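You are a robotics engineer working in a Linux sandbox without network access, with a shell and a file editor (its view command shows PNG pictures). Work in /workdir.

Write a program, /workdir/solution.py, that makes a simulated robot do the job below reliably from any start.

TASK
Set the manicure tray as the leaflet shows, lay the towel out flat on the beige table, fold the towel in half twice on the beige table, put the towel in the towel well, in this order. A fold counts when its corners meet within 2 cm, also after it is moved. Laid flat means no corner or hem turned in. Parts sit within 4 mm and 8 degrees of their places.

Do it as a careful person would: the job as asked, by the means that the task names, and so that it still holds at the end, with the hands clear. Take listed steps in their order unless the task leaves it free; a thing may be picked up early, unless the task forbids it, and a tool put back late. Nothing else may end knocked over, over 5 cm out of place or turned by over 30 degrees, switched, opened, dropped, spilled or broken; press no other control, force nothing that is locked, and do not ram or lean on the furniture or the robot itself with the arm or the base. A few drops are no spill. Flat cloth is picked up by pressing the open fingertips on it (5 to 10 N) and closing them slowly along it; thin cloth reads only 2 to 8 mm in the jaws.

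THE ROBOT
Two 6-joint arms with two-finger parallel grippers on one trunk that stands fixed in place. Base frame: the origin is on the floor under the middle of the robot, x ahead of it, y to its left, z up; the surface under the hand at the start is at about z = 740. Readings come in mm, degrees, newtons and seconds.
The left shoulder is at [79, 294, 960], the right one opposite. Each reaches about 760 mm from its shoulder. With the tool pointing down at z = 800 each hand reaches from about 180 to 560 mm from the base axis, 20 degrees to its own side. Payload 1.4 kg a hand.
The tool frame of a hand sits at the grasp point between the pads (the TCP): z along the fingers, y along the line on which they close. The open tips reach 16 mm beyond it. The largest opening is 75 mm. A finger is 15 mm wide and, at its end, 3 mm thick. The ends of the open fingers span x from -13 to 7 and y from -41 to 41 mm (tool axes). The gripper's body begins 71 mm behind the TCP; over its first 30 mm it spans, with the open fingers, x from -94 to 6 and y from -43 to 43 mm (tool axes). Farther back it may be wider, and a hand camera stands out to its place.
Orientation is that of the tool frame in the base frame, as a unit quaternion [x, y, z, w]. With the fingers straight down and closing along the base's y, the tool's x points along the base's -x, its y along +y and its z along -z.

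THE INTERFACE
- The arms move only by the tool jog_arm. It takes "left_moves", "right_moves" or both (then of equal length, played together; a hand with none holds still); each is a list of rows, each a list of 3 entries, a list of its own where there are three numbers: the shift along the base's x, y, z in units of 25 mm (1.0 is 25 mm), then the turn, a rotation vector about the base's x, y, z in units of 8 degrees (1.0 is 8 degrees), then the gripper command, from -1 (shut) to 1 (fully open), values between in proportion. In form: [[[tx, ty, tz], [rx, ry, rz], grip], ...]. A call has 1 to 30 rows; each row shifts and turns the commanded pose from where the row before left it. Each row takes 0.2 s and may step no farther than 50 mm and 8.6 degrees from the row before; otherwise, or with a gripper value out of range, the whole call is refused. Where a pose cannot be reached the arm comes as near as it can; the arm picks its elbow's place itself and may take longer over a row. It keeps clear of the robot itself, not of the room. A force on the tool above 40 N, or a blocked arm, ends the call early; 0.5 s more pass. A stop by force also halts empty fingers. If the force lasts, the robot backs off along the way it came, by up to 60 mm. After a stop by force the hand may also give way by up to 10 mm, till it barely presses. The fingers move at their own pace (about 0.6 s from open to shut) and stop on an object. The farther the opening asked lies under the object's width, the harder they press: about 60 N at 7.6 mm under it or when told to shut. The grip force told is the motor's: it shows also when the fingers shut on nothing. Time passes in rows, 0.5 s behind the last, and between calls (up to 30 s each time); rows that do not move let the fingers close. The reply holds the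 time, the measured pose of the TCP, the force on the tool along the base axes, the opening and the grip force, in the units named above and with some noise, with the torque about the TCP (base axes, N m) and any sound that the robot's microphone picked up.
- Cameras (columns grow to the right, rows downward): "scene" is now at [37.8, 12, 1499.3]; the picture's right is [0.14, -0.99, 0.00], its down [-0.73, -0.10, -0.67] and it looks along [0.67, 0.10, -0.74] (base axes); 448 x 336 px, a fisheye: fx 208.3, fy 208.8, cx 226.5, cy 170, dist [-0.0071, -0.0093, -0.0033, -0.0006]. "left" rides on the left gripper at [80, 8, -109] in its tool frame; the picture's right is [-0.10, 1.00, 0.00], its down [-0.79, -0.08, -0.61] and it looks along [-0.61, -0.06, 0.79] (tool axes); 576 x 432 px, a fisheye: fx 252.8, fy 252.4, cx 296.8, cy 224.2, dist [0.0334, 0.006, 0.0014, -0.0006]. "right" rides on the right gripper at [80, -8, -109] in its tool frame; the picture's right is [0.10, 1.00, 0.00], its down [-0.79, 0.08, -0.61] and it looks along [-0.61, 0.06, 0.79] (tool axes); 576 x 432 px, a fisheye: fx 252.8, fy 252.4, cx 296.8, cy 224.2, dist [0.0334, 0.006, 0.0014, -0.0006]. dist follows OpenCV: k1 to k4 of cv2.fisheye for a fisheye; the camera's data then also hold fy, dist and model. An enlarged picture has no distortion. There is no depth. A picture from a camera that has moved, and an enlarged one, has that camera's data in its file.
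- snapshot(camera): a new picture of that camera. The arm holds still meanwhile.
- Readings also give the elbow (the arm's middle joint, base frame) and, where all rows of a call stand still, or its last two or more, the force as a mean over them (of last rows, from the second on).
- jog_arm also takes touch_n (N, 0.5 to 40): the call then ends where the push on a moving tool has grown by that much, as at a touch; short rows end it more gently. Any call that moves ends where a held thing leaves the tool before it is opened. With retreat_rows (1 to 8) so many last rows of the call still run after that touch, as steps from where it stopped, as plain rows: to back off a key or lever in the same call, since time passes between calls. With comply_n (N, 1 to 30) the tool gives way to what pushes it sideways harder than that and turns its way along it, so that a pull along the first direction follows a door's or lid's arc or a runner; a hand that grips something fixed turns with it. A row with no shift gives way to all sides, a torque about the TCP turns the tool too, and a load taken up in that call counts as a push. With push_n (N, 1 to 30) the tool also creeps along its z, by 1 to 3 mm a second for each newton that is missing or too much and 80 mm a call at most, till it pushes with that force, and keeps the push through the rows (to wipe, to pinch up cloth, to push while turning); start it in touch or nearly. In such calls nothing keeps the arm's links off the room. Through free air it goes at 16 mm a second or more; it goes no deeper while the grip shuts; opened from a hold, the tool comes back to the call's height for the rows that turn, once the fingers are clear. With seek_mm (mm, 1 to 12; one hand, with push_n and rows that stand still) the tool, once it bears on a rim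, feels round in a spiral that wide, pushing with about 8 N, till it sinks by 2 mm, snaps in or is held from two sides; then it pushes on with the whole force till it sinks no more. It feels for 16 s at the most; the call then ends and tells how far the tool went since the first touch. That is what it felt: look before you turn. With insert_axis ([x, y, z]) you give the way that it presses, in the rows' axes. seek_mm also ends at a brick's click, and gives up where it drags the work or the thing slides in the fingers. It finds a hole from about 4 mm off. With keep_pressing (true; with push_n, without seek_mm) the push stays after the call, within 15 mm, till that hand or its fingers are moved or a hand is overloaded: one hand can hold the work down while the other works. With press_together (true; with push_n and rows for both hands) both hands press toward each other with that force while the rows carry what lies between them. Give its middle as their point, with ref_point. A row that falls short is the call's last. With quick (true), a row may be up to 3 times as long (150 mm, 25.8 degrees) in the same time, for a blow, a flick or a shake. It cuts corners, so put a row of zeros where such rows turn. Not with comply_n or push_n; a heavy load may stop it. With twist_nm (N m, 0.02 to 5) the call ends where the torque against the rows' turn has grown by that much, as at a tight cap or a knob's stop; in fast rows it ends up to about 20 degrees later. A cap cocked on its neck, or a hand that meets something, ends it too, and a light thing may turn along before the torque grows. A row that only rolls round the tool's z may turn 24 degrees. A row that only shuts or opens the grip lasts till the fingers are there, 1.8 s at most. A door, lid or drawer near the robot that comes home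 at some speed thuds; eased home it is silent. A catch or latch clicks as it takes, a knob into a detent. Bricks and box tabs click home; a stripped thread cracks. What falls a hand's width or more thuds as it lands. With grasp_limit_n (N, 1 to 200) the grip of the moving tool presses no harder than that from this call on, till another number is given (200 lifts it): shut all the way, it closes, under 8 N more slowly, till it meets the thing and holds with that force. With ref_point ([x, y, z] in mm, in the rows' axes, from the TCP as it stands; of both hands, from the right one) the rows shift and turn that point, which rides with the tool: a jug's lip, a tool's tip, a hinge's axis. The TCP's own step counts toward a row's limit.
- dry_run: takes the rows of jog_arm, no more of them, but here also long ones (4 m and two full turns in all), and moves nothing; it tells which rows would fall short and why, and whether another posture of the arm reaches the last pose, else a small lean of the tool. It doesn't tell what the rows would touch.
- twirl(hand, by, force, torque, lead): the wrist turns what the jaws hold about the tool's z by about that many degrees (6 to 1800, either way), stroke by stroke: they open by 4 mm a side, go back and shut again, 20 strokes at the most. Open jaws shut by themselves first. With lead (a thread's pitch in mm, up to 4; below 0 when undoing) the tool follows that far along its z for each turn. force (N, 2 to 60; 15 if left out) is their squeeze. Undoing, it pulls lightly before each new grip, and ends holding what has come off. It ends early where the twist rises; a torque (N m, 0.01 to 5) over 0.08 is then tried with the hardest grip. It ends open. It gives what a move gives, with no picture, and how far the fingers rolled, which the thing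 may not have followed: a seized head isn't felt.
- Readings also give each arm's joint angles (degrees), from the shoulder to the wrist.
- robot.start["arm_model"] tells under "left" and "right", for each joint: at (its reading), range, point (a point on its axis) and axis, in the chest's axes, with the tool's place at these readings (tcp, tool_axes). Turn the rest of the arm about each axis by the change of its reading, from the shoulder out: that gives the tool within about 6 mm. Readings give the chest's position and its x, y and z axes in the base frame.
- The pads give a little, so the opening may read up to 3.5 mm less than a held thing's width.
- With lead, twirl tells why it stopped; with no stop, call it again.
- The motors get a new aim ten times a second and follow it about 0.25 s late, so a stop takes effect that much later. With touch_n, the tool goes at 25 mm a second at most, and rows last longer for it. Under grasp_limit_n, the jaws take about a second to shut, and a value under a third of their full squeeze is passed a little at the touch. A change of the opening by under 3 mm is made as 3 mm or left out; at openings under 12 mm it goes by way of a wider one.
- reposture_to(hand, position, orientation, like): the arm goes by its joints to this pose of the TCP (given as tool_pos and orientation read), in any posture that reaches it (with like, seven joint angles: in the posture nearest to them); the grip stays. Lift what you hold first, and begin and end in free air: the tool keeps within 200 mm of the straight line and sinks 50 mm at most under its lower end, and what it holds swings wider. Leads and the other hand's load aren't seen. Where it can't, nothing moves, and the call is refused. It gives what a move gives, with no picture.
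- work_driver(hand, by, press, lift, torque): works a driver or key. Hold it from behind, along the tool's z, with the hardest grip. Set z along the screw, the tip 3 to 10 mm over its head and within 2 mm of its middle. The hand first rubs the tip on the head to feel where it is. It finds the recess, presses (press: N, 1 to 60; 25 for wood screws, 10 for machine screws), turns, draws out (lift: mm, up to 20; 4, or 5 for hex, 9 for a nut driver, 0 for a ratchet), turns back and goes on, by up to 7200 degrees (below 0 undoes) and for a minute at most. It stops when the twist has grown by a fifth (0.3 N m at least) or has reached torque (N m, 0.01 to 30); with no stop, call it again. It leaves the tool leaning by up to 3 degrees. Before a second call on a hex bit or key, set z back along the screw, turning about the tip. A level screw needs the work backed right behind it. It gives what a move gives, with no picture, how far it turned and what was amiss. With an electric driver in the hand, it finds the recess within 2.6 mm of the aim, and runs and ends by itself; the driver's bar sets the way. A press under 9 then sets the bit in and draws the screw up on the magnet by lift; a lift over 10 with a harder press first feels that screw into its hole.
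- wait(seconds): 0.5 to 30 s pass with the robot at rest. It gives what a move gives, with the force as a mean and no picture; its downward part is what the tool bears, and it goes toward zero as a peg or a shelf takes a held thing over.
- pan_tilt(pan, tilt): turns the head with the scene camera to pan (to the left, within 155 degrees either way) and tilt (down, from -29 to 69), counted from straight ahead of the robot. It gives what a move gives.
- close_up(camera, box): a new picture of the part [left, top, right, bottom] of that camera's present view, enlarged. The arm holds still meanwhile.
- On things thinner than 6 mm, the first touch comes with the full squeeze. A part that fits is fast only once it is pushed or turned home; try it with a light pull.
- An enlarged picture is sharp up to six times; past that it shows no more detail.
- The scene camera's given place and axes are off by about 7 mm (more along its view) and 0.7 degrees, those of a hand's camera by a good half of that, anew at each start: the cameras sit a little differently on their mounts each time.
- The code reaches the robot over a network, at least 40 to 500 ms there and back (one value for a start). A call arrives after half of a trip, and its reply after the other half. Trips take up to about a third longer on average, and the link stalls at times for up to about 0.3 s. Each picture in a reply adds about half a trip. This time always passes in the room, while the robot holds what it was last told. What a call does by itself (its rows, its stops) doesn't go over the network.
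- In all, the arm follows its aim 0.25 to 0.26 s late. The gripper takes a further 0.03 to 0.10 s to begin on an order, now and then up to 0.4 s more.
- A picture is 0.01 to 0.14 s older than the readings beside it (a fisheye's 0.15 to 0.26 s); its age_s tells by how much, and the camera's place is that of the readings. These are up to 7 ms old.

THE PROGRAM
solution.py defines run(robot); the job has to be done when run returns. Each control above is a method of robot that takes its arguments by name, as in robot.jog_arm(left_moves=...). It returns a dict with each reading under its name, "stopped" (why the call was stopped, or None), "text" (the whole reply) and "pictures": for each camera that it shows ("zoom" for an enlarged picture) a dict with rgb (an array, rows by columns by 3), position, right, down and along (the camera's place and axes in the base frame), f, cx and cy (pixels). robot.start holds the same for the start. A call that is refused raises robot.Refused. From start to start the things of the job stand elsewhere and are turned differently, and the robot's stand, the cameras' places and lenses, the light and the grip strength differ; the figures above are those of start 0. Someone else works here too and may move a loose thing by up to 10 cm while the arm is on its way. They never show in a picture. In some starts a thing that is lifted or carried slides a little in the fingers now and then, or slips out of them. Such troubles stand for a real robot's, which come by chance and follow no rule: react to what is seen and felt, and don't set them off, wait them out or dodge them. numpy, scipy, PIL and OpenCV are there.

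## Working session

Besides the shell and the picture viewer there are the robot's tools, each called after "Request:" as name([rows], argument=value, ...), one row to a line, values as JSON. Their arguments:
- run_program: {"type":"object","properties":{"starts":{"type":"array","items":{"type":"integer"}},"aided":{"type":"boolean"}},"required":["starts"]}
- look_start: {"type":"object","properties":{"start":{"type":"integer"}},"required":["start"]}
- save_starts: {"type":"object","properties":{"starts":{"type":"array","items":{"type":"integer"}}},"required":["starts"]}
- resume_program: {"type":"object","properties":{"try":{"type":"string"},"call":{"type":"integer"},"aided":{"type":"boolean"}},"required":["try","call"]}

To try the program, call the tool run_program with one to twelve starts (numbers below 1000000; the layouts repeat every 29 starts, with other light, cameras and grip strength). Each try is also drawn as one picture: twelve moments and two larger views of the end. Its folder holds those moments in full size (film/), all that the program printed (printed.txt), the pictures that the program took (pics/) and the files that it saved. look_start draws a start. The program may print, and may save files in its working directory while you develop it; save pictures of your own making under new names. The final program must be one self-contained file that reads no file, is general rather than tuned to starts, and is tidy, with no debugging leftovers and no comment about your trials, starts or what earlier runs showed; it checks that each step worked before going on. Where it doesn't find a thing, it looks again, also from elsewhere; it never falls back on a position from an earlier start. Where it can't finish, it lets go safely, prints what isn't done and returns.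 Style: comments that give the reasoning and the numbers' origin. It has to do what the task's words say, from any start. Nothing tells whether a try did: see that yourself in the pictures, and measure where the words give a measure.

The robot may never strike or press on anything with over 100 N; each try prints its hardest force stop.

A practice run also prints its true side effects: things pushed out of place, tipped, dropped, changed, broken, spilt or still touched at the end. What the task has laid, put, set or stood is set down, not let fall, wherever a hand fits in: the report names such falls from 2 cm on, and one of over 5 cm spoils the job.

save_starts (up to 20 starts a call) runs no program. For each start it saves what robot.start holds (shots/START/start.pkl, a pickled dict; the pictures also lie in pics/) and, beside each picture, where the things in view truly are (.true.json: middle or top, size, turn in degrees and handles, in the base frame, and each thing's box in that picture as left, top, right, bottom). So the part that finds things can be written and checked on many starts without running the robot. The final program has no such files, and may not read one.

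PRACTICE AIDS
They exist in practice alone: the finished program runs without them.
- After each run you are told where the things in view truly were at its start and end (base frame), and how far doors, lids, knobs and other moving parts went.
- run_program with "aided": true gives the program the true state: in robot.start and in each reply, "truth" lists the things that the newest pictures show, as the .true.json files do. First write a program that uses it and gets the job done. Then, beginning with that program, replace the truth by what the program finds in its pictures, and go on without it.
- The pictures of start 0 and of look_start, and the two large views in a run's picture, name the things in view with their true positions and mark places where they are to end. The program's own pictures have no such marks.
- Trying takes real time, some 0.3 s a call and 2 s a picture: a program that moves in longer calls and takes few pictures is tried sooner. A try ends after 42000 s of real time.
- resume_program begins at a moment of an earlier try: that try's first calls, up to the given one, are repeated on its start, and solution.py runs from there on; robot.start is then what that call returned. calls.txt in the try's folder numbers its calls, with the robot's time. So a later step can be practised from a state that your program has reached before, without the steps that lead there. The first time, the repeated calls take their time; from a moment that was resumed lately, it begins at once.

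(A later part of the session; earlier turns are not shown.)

```bash
cd /workdir && cat src/j_set.py
```

```text
ORDER = ("lotion", "cleanser", "block", "file", "cup", "jar", "pot", "pusher")      # the leaflet's steps 2 to 5, two parts each
PAD = np.array([-2.0, 0.0, 4.0])                # where a part's axis crosses the pads (tool axes)
PART_GRIP = 22.0                                # newtons that hold the heaviest bottle firmly and don't harm plastic
# Where to feel for a hole, in mm along and across the camera's sight: a picture tells least along it.
# The holes' play and chamfers take up 2.5 mm either way.
PECKS = ((0, 0), (3.5, 0), (-3.5, 0), (0, 0), (7, 0), (-7, 0), (2, 3), (-2, -3), (-2, 3), (2, -3), (10, 0), (-10, 0))


class Grasps:
    """The ways to hold a shape, as tool poses in its own axes, by kind and by turn.

    The pads close across its axis, the hand leaning from it by some angle. The turns
    of one kind look alike, so it may be taken with one of them and set down with another."""

    def __init__(self, shape):
        self.turns = np.arange(0, 360, 15 if shape.depth is None else 90 if shape.depth == 1 else 180)
        leans = (-135, -120, -105, -90, -75, -55, -45, -30, -15, 0, 15, 30, 42, 52, 62, 75, 90, 105, 120, 135)
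        side, lean, height = combinations((0, 90) if len(self.turns) == 2 else (0,), leans, shape.grips)
        self.R = rz(side[:, None] + self.turns) @ (ry(-lean) @ DOWN_TOOL)[:, None]
        self.p = height[:, None, None] * UP - self.R @ PAD
        self.width = 2 * np.where(side, *shape.half)
        # The hand backs off till its tips are past the end or the side, and a little more.
        cos, sin = np.abs(np.cos(np.radians(lean))) + 1e-6, np.abs(np.sin(np.radians(lean))) + 1e-6
        to_end = np.where(np.abs(lean) < 90, shape.height - height, height)
        self.back = np.maximum(np.minimum(to_end / cos, (shape.half[0] + 8 * cos) / sin) + 32, 48)
        # With a lean of 15 degrees the camera sees both the part's foot and the tray well.
        self.cost = np.minimum(0.008 * (lean - 15) ** 2, 45) + 0.25 * side + 0.1 * np.abs(height - shape.height / 2)


class Move:
    """A planned way to take a part: the tool's pose, the part's width in the jaws and their opening
    round it, how far the hand backs off, and where the part is to go."""

    def __init__(self, cost, arm=None, part=None, pose=None, width=0.0, opening=0.0, back=0.0, goal=None):
        self.cost, self.arm, self.part, self.pose, self.goal = cost, arm, part, pose, goal
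        self.width, self.opening, self.back = width, opening, back

    def hover(self):
        return self.pose[0] - self.back * self.pose[1][:, 2], self.pose[1]


class Setting:
    """Puts the parts in their holes."""

    def __init__(self, rig):
        self.rig, self.room, self.finder = rig, rig.room, Finder(rig)
        self.held = None                        # the part in the hand, in the tool's axes
        self.failures = dict.fromkeys(ORDER, 0)
        self.sure = set()                       # the parts that a hand has seen standing in their holes
        self.unclear = None                     # a part that the hand's camera did not make out where it was thought to be

    def hole(self, name, tray=None):
        R, p = tray or tray_pose(self.rig.tray)
        return Thing(SHAPES[name], p + R @ at(HOLES[name], TRAY_FLOOR), R)

    def is_set(self, name):
        part = self.finder.parts.get(name)
        return bool(part) and np.linalg.norm(part.p - self.hole(name).p) < 6 and part.tilt < 8

    def filled(self):
        return [name for name in ORDER if self.is_set(name)]

    def follow_tray(self):
        """Looks whether the tray has been moved; what stands in it has then gone along."""
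        rig, filled = self.rig, self.filled()
        rig.overview()
        fit = fit_tray(rig.close_view(rig.tray_corners()), rig.tray, filled)
        place = tray_place(fit if fit.count > 130 and fit.share > 0.45 else rig.find_tray(filled))
        if (np.abs(wrap(place - rig.tray)) > [3.0, 3.0, 1.0]).any():
            rig.set_tray(place)
            for name in filled:
                self.finder.note(name, self.hole(name))

    def rate(self, arm, name, foot, p, R, opening, back, most, spare):
        """Tool poses round a part whose foot is there, raised by up to most mm till the tips clear what is under them, and their costs.

        They must keep spare mm off things, and spare degrees off the joints' limits."""
        tips = p[:, None] + np.transpose(combinations([-9, 6], np.r_[-1, -0.6, 0.6, 1] * (opening / 2 + 3), [TIP])) @ np.swapaxes(R, 1, 2)
        rise = np.maximum((self.room.floor(tips, 2.0) + 1.5 - tips[..., 2]).max(1), 0)
        p, cost, away = p + rise[:, None] * UP, 1.5 * rise + 999 * (rise > most + 3 - spare), back[:, None] * R[..., 2]
        sight_line = foot + 25 * UP + np.linspace(0.15, 0.6, 4)[:, None, None] * (p + R @ arm.mount[0] - foot)
        for other in set(ORDER) & set(self.room.solids) - {name}:
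            cost += 15 * (self.room.solids[other].distance(sight_line) < 5).any(0)
        for k, point in enumerate((p, p - away / 2, p - away, p + 45 * UP)):
            joints = arm.inverse(point, R)
            cost[arm.margin(joints) < spare] = 999
            some = cost < 300
            if some.any():
                gaps, shapes = self.room.gaps_to_things(arm, joints[some], opening, (name,) + LOW_THINGS)
                gaps = np.minimum(gaps, gaps_between(shapes, self.room.other_arm(arm)))
                low = (shapes[0][0][..., 2] - shapes[1] - self.room.floor(shapes[0][0], 2.0)).min(1)
                cost[some] += (strain(arm, joints[some]) + 0.12 * np.clip(18 - gaps, 0, None) ** 2) * (1, 0.3, 0.3, 0.3)[k]
                cost[some] += 999 * ((gaps < spare) | (low < spare - 2))
        return p, cost

    def rate_grasps(self, arm, name, part, room, most, spare):
        grasps = Grasps(part.shape)
        if 0 < part.tilt < 8:
            # What leans in a holder is straightened by the jaws; held aslant it would jam there.
            part = Thing(part.shape, part.at(HOLE_DEPTH / 2) - HOLE_DEPTH / 2 * UP, rot(np.cross(part.R[:, 2], UP)) @ part.R)
        p, R = part.p + grasps.p @ part.R.T, part.R @ grasps.R
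        p, cost = self.rate(arm, name, part.p, p.reshape(-1, 3), R.reshape(-1, 3, 3), grasps.width.max() + 2 * room,
                            np.repeat(grasps.back, len(grasps.turns)), most, spare)
        return p.reshape(grasps.p.shape), R, cost.reshape(grasps.p.shape[:2])

    def plan(self, name, part, goal, arms, spare, stay=0.1):
        """The best way for one of these arms to take the part so that it can also set it down at goal.

        stay is the cost of each degree that the arm has to turn for it."""
        shape, best = part.shape, Move(300.0)
        grasps, parts = Grasps(shape), [part]
        # After each failure other grasps get a chance.
        liking = grasps.cost + np.random.default_rng(self.failures[name]).uniform(0, 12 * self.failures[name], len(grasps.cost))
        if shape.depth is None:
            across = unit(np.cross(part.R[:, 2], -UP if part.tilt > 8 else [1, 0, 0]))
            parts = [Thing(shape, part.p, np.c_[np.cross(across, part.R[:, 2]), across, part.R[:, 2]])]
        elif shape.depth == 1 and part.tilt > 45:
            parts.append(Thing(shape, part.at(shape.height), part.R @ rx(180)))
        for arm in arms:
            setting = liking + self.rate_grasps(arm, name, goal, 5.0, 6.0 if goal.tilt < 45 else 14.0, spare)[2].min(1) + 20 * (arm.hand == "left")
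            for part, room in ((part, room) for part in parts for room in (9.0, 5.0) if setting.min() + 4 * (9 - room) < best.cost):
                p, R, cost = self.rate_grasps(arm, name, part, room, 14.0 if shape.half[1] < 8 else 8.0, spare)
                hover = arm.inverse(p - grasps.back[:, None, None] * R[..., 2], R)
                cost += setting[:, None] + 4 * (9 - room) + np.minimum(stay * np.abs(hover - arm.joints()).max(-1), 60)
                k = np.unravel_index(cost.argmin(), cost.shape)
                if cost[k] < best.cost:
                    best = Move(cost[k], arm, part, (p[k], R[k]), grasps.width[k[0]], 2 * (shape.half[0] + room), grasps.back[k[0]], goal)
        return best

    def stops(self, name):
        """Places in the empty towel well where a part can be stood, or laid, to be taken anew."""
        shape, (R, p) = SHAPES[name], tray_pose(self.rig.tray)
        spots = [p + R @ at(WELL_CENTRE + [u, 0], TRAY_FLOOR) for u in (-45, 45)]
        stood = [Thing(shape, spot, rz(turn)) for spot in spots for turn in (0, 45)[:1 + (shape.depth == 1)] if shape.half.min() > 10]
        middle = p + R @ at(WELL_CENTRE, TRAY_FLOOR + shape.half[1])
        return stood + [Thing(shape, middle - axes[:, 2] * shape.height / 2, axes) for axes in rz(np.arange(0, 360, 45)) @ ry(90) @ rz(90)]

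    def choose(self, name, spare):
        """The best next move for a part: into its hole, or else to a stop from where it can go there."""
        part, hole, arms = self.finder.parts[name], self.hole(name), list(self.rig.arms.values())[::-1]
        best = self.plan(name, part, hole, arms, spare)
        least = best.cost if best.arm else 500.0
        for stop in self.stops(name):
            # Setting down and taking anew is a risk of its own, the more so for a part that lies.
            detour = 80 + 50 * (stop.tilt > 45) + 100 * (part.shape.half[1] < 8)
            first = self.plan(name, part, stop, arms, spare) if detour < least else best
            if first.arm and first.cost + detour < least:
                second = self.plan(name, stop, hole, arms, spare + 1.5)
                if second.arm and first.cost + detour + second.cost < least:
                    least, best = first.cost + detour + second.cost, first
        return best

    def look_again(self, arm, name, sight):
        """Refits the part and its neighbours from the hand, which makes up for the arm's own errors there."""
        finder, part = self.finder, self.finder.parts[name]
        for other, neighbour in list(finder.parts.items()):
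            if neighbour and other != name and not self.is_set(other) and np.linalg.norm(neighbour.middle - part.middle) < 110:
                found = finder.rested(neighbour, [sight])
                finder.note(other, found if found.quality > SEEN else neighbour)
        close = [finder.closer(arm, sight, part)]
        found = finder.rested(part, close)
        if found.quality < SEEN:
            around = finder.best_of([part], [sight], shifts(*[np.arange(-20, 21, 4)] * 2), 2.5, spread(np.eye(3), (10, 10, 4), 10), 1)
            found = max(found, finder.rested(around, close), key=lambda thing: thing.quality)
        if found.quality > SEEN - 0.1:
            finder.note(name, found)
        elif part is not self.unclear:
            # If the head still finds it there, it has not been moved, and this view is just a poor one.
            self.unclear = part
            raise Trouble("the %s is no longer there" % name)
        return finder.parts[name]

    def pick(self, name, move):
        """Takes the part and lifts it; returns the move as it was made."""
        arm, shape = move.arm, SHAPES[name]
        for _ in range(3):
            hover = arm.inverse(*move.hover())
            wide = next((mm for mm in (75.0, 55.0) if mm > move.opening and self.room.gaps(arm, [hover], mm)[0] > 10), move.opening)
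            self.room.travel(arm, hover, wide, then=[arm.inverse(*move.pose)])
            arm.jaws(wide)
            sight = self.finder.hand_sight(arm)
            move = self.plan(name, self.look_again(arm, name, sight), move.goal, [arm], 0.0, stay=3.0)
            if not move.arm:
                raise Trouble("the hand cannot get at the %s" % name)
            if (np.array(pose_gap(arm.pose(), move.hover())) < (15, 10)).all():
                break
        else:
            raise Trouble("the %s looks different from each side" % name)
        p, R = move.pose
        arm.through([move.hover()], opening=move.opening, still=2)
        arm.through([(p - (move.back - 12) * R[:, 2], R)], step=10.0)
        arm.settle(p - (move.back - 12) * R[:, 2], R, mm=1.2, tries=3)
        arm.through([(p - 5 * R[:, 2], R)], step=8.0)
        arm.settle(p, R, mm=1.0, tries=3)
        if move.part.tilt > 80 and shape.half[1] < 8:
            self.lower(arm, p - 4 * UP, R)
        width = arm.jaws(0, rows=6, grasp_limit_n=PART_GRIP)
        if not max(EMPTY, 0.5 * move.width) < width < move.width + 4:
            self.release(arm, move.opening, move.back)
            raise Trouble("the jaws did not close on the %s" % name)
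        # Closing has moved the part into the plane between the pads.
        p, R = arm.pose()
        axes, middle = R.T @ move.part.R, (move.part.middle - p) @ R * [1, 0, 1]
        axes = rot(np.cross(axes[:, 2], unit(axes[:, 2] * [1, 0, 1]))) @ axes
        if name == "block":
            # The foam is squeezed all along.
            axes, shape = axes @ rz(90 * (abs(axes[1, 0]) > 0.7)), block_shape(width / 25)
        self.hold(arm, Thing(shape, middle - axes[:, 2] * shape.height / 2, axes))
        self.finder.note(name, None)
        self.sure.discard(name)
        if move.part.tilt < 20 and self.room.floor(move.part.p, 0.0) > move.part.p[2] + 9:
            self.draw_out(name, move, sight)
        arm.through([(p + 45 * UP, R)], step=7.0, still=2)
        return move

    def draw_out(self, name, move, sight):
        """Lifts a part out of its holder or hole. The board is so light that a little friction takes it along:
        so the part goes up in a spiral, which frees it from each wall in turn, and the board is looked at afterwards."""
        arm, (p, R), prior = move.arm, move.arm.pose(), spread(np.eye(3), (6, 6, 0.1), (0.1, 0.1, 2))
        spiral = [(p + rz(90 * k) @ [1.5, 0, 2 * k], rz(2.5 * math.sin(k)) @ R) for k in range(1, 14)]
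        arm.through(spiral + [(p + 38 * UP, R)], step=5.0, still=2)
        before = self.finder.board.fitted([sight], prior, (8, 5, 3, 2))
        after = before.fitted([self.finder.hand_sight(arm)], prior, (8, 5, 3, 2))
        print("  board %.2f %.2f" % (before.quality, after.quality))
        if before.quality > 0.2 and after.quality < 0.4 * before.quality:
            arm.through([(p, R)], step=4.0, still=2)
            self.release(arm, move.opening, move.back)
            self.finder.note(name, move.part)
            raise Trouble("the %s is stuck in its holder" % name)

    def hold(self, arm, held):
        radius = np.linalg.norm(held.shape.half) if held.shape.depth else held.shape.half[0]
        self.held = held
        arm.load = np.array([np.r_[held.at(z), radius + 1] for z in np.linspace(0.6 * radius, held.shape.height - 0.6 * radius, 6)])

    def see_held(self, arm):
        """Measures how the part sits in the fingers; returns the wide sight.

        It can only have slid along itself and swung about the pads. As one view leaves much open,
        a pose far from the last one is believed only if it fits clearly better."""
< truncated lines 243-279 >
...arm.inverse(p + 30 * UP, R) - arm.joints()).max(1)
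        k, arm.load = (cost + np.minimum(stay * turning, 60)).argmin(), load
        if cost[k] > 300:
            raise NoWay("the %s cannot be set down as it is held" % name)
        return p[k], R[k], raised[k, 2] - p[k, 2]

    def put(self, name, move, goal):
        """Brings the held part to goal, its hole or a stop, and lets go there."""
        arm, in_hole = move.arm, np.linalg.norm(goal.p - self.hole(name).p) < 1
        self.see_held(arm)
        p, R, short = self.aim(name, move, goal, 0.05)
        for count, peck in enumerate(PECKS):
            for _ in range(3):
                if (np.array(pose_gap(arm.pose(), (p + 30 * UP, R))) > (45, 12)).any():
                    self.room.travel(arm, arm.inverse(p + 45 * UP, R), step=25.0, then=[arm.inverse(p, R)])
                arm.through([(p + (HOLE_DEPTH + 12) * UP, R)], step=8.0, still=3)
                sight, before = self.see_held(arm), (p, R)
                goal = self.hole(name, self.see_tray(sight, name)) if in_hole else goal
                p, R, short = self.aim(name, move, goal, 2.0)
                if (np.array(pose_gap(before, (p, R))) < (5, 3)).all():
                    break
            ahead = unit((goal.p - sight.view.p)[:2])
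            shift = at(peck[0] * ahead + peck[1] * left_of(ahead), 0)
            # Foam clings to a rim instead of sliding off it. Other wide parts are tipped in only after misses.
            tipped = in_hole and goal.shape.half[1] > 10 and (count % 3 < 2 if name == "block" else count % 3 == 2)
            if tipped and self.tip_in(arm, name, goal, p, R):
                shift, firmly = np.zeros(3), True
            else:
                arm.through([(p + shift + (HOLE_DEPTH + 5) * UP, R)], step=4.0)
                arm.settle(p + shift + (HOLE_DEPTH + 4) * UP, R, mm=0.7)
                firmly = False
            # The first stage ends 8 mm under the rim, so a miss presses with a few newtons only.
            for height, slack in ((max(HOLE_DEPTH - 8, short), 4.0), (short or -1, 5.5)):
                left, pressed = self.lower(arm, p + shift + height * UP, R)
                firmly |= pressed
                if left > slack:
                    break
            else:
                # Under a push the tool also gets there if the part, standing on the rim, slides or swings in the fingers.
                if firmly:
                    self.see_held(arm)
                here, axes = arm.pose()
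                print("  in", here + axes @ self.held.p - goal.p, short)
                if np.linalg.norm(here + axes @ self.held.p - goal.p - short * UP) < 9 + np.linalg.norm(shift):
                    return self.leave(name, move, goal, in_hole)
            arm.through([(arm.pose()[0] + 22 * UP, R)], step=8.0)
        arm.through([(p + 45 * UP, R)], step=8.0)
        raise NoWay("the %s does not go down into its place" % name)

    def tip_in(self, arm, name, goal, p, R):
        """Tips the part so that one edge of its foot dips into the hole, slides that edge to the wall and rights
        the part against it, which finds the hole from 5 mm off. Tells whether there was room for that."""
        inward = unit(np.cross(R[:, 1], UP) * (np.cross(R[:, 1], UP) @ R[:, 0]))
        for side in (inward, -inward):
            edge, way = goal.p + goal.shape.half[0] * side, []
            for degrees, along, depth in ((18, -6, -12), (18, -6, -4), (18, -6, 5), (18, 4, 5.5), (0, 3, 7)):
                turn = rot(np.cross(UP, side) * math.radians(degrees))
                way.append((edge + along * side + (HOLE_DEPTH - depth) * UP + turn @ (p - edge), turn @ R))
            joints = arm.inverse(*map(np.array, zip(*way)))
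            if arm.margin(joints).min() > 2 and self.room.gaps(arm, joints, arm.opening, LOW_THINGS).min() > 4 and allowed({arm: joints}):
                arm.through(way[:2], step=6.0)
                arm.settle(*way[1], mm=0.8)
                arm.through(way[2:], step=2.5, turn=3.0)
                print("  tipped", side @ inward, arm.pose()[0] - way[-1][0])
                return True
        return False

    def leave(self, name, move, goal, in_hole):
        """Lets go, and looks whether the part stands in its hole."""
        arm, finder = move.arm, self.finder
        self.release(arm, move.width + 10, move.back)
        finder.note(name, goal)
        if in_hole and finder.footed(goal, [finder.closer(arm, finder.hand_sight(arm), goal)]).quality > SEEN - 0.1:
            self.sure.add(name)

    def see_tray(self, sight, name):
        """The tray's axes and origin as this hand sees them, or else the head, if the hand sees too little."""
        rig, filled = self.rig, self.filled() + [name]
        fit = fit_tray(sight.view, rig.tray, filled, near=True)
        if fit.count >= 60 and fit.share >= 0.45:
            return sight.view.R @ fit.R, sight.view.p + sight.view.R @ fit.t
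        rig.overview()
        if fit_tray(rig.close_view(rig.tray_corners()), rig.tray, filled, near=True).count < 100:
            raise Trouble("the tray is not where it was")
        return tray_pose(rig.tray)

    def lower(self, arm, p, R):
        """Lowers the tool to this pose. If it stays short, it pushes a little and wiggles, so that a part slips
        off the hole's chamfer. Tells by how much it stays short in the end, and whether it pushed."""
        way, pressed = arm.commands(arm.solve(line([arm.pose(), (p, R)], 3.0))), False
        drive({arm: (way + way[-1:], [arm.grip] * (len(way) + 1))})
        wiggle = [(p + rz(90 * k) @ [2, 0, 0], rz(4 * math.sin(2 * k)) @ R) for k in range(6)] + [(p, R)]
        for newtons, poses in ((1.5, []), (2.5, wiggle), (4, [])):
            if arm.pose()[0][2] - p[2] > 3:
                run = (arm.commands(arm.solve(poses), arm.inverse(p, R)) if poses else []) + way[-1:] * 2
                drive({arm: ([q + arm.pressing([0, 0, -newtons]) for q in run], [arm.grip] * len(run))})
                pressed = True
        return arm.pose()[0][2] - p[2], pressed

    def recover(self, name, move):
        """After a mishap with the part still in the hand: tries its hole once more, as the tray may have
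        been moved, and else sets it down in the well or where it came from."""
        arm = move.arm
        with contextlib.suppress(Trouble):
            p, R = arm.pose()
            arm.through([(p + 30 * UP, R)], step=8.0)
        with contextlib.suppress(Trouble):
            self.rig.rest_both()
            self.follow_tray()
        stops = self.stops(name)
        for goal in [self.hole(name)] + (stops + [move.part] if SHAPES[name].half[1] > 8 else [move.part] + stops):
            with contextlib.suppress(Trouble):
                if self.held:
                    return self.put(name, move, goal)
        # However it sits in the fingers, it can at least be lowered till it touches the well's floor.
        for lean in (15, 30, 0, 45):
            with contextlib.suppress(Trouble):
                if self.held:
                    R = tool_R(arm.heading(stops[-1].middle), lean)
                    lowest = (np.vstack([self.held.corners(), [-9, 0, TIP], [6, 0, TIP]]) @ R[2]).min()
                    p = at(stops[-1].middle - R @ self.held.middle, TABLE_Z + TRAY_FLOOR + 2 - lowest)
                    self.room.travel(arm, arm.inverse(p + 45 * UP, R))
                    self.lower(arm, p, R)
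                    self.release(arm, 75.0, 60.0)

    def advance(self, names):
        """Moves the first of these parts that a hand can get at; one that is hemmed in waits for its neighbours."""
        for name, spare in ((name, spare) for name in names for spare in (3.0, 0.7)):
            move = self.choose(name, spare) if self.finder.parts[name] else Move(300.0)
            if move.arm:
                break
        else:
            print("Tray: no hand can get at the", ", ".join(names))
            return self.failures.update({name: self.failures[name] + 2 for name in names})
        try:
            move = self.pick(name, move)
            self.put(name, move, move.goal)
        except Trouble as trouble:
            print("Tray:", trouble)
            self.failures[name] += 1
            if self.held:
                self.recover(name, move)

    def inspect(self, name):
        """A part's hole, and the part fitted in it, as the nearer hand sees them from above."""
        hole, finder = self.hole(name), self.finder
        for arm in sorted(self.rig.arms.values(), key=lambda arm: abs(hole.p[1] - 300 * SIDE[arm.hand])):
            with contextlib.suppress(Trouble):
                self.rig.rest_both()
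                sight = finder.look_down_on(arm, hole.p)
                hole = self.hole(name, self.see_tray(sight, name))
                part = finder.footed(hole, [finder.closer(arm, sight, hole)])
                if part.quality > SEEN - 0.15:
                    return hole, part
        return hole, None

    def check_set(self):
        """Looks whether the parts that were seen in their holes are still there; a hand looks for those that the head doesn't make out."""
        head = self.finder.head_sight(self.rig.tray_corners())
        for name in [name for name in ORDER if name in self.sure]:
            if self.finder.footed(self.hole(name), [head]).quality < SEEN - 0.05 and not self.inspect(name)[1]:
                self.sure.discard(name)
                self.finder.note(name, None)

    def stand_file_up(self):
        """The thin file may fall over in its slot by 5 degrees, which takes its middle 4 mm off; a push to within
        3 mm of upright makes it stand again. Tells whether it stands upright in the end."""
        for count in range(5):
            hole, part = self.inspect("file")
            lean = (part.at(100) - hole.at(100)) @ hole.R[:, 1] if part else 0.0
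            print("  lean %.1f" % lean, part and part.quality)
            if abs(lean) < 4.5 or count == 4:
                return bool(part) and abs(lean) < 4.5
            out = np.sign(lean) * hole.R[:, 1]
            with contextlib.suppress(Trouble):
                # Its foot stays at the far wall, 0.8 mm off the middle.
                self.push(hole.at(100) + 1.2 * out, out, 0.0, ("file",), count)

    def make_room(self, home):
        """The towel is 260 mm wide and the hands need 60 mm on either side. If there is less between the tray and the
        wall, the tray is slid to the right: by 33 mm from its first place at the most, and not up to other things."""
        rig = self.rig
        others = [solid for name, solid in self.room.solids.items() if name not in ORDER + ("tray",)]
        for count in range(3):
            corners = rig.tray_corners()
            rim = np.linspace(corners, np.roll(corners, 1, 0), 30).reshape(-1, 3) - 18 * UP
            free = max((mm for mm in range(150) if all(solid.distance(rim - [0, mm / k, 0]).min() > 5 for solid in others for k in (1, 2))), default=0)
            length = min(free, rig.tray[1] - home[1] + 33, corners[:, 1].max() + 400 - rig.side)
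            print("  room", free, length, rig.tray)
            if length < 12:
                return
            # The finger pushes on the well's wall, as nearly in line with the tray's middle as may be.
            R, p = tray_pose(rig.tray)
            way, start = -R[1, :2], np.array([0.0, -5.0])
            wall = start + way * np.min((WELL_HALF + np.sign(way) * (WELL_CENTRE - start)) / (np.abs(way) + 1e-9))
            with contextlib.suppress(Trouble):
                self.push(p + R @ at(wall, TRAY_TOP - 10), np.array([0.0, 1.0, 0.0]), length, ("tray",), count)
            rig.rest_both()
            self.follow_tray()

    def push(self, point, out, length, skip, count):
        """Brings a shut fingertip to a point 10 mm under the top of a face that looks toward out, and length mm farther.

        count varies the hand's posture from one attempt to the next."""
        z, u, v = combinations(np.arange(-10, TIP + 1, 2), *[np.linspace(0, 1, 7)] * 2)
        finger = np.c_[7.5 - u * (15 + 0.8 * (TIP - z)), (2 * v - 1) * (3 + 0.4 * (TIP - z)), z - TIP]
        turn, pitch, roll = combinations(range(-40, 41, 20), range(0, 61, 15), range(-90, 91, 30))
        self.rig.rest_both()
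        choices = []
        for arm in self.rig.arms.values():
            R = tool_R(arm.heading(point) + turn, pitch) @ rz(roll)
            own = finger @ np.swapaxes(R, 1, 2)
            reach = np.where((own[..., 2] < 10) & (np.abs(own @ np.cross(out, UP)) < 8), -own @ out, 0).max(1)
            p = point + reach[:, None] * out - R @ [-1.5, 0, TIP]
            cost = 0.2 * (pitch + np.abs(turn)) + reach + np.random.default_rng(count).uniform(0, 10 * count, len(p))
            for shift, moved in ((0 * UP, skip), (20 * out, skip), (20 * out + 40 * UP, skip), (-length * out, ORDER + skip)):
                joints = arm.inverse(p + shift, R)
                cost += strain(arm, joints) + 999 * (arm.margin(joints) < 1) + nearness(self.room.gaps(arm, joints, 0.0, moved))
            choices.append((cost.min(), arm, p[cost.argmin()], R[cost.argmin()]))
        cost, arm, p, R = min(choices, key=lambda choice: choice[0])
        print("  push", arm.hand, cost, R[:, 2], R[:, 1] @ out)
        if cost > 999:
            raise NoWay("no finger gets there")
        end = p - length * out
        self.room.travel(arm, arm.inverse(p + 20 * out + 40 * UP, R), 0.0, then=[arm.inverse(end, R)])
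        arm.through([(p + 20 * out, R)], step=8.0)
        arm.settle(p + 18 * out, R, mm=1.2, tries=3)
        arm.through([(end + out, R)], step=2.0)
        arm.settle(end, R, mm=0.8, tries=3)
        arm.through([(end + 4 * out, R)], step=1.0)
        arm.through([(end + 20 * out, R), (end + 20 * out + 40 * UP, R)], step=8.0)

    def set_all(self):
        """Sets the tray; before each part the head checks where the others are. Returns those that are not in their holes."""
        for _ in range(45):
            try:
                self.rig.rest_both()
                with contextlib.suppress(Trouble):
                    self.follow_tray()
                if all(name in self.sure or self.failures[name] >= 8 for name in ORDER):
                    self.check_set()
                names = [name for name in ORDER if name not in self.sure and self.failures[name] < 8]
                if names:
                    self.finder.find_board()
                    for name in self.finder.survey(names):
                        self.failures[name] += 3
                names = [name for name in names if not self.is_set(name)]
                if not names:
                    break
                self.advance(names)
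            except Trouble as trouble:
                print("Tray:", trouble)
            if self.held:
                # Nowhere could it be set down, and from up here it would break.
                break
        return [name for name in ORDER if not self.is_set(name)]
```

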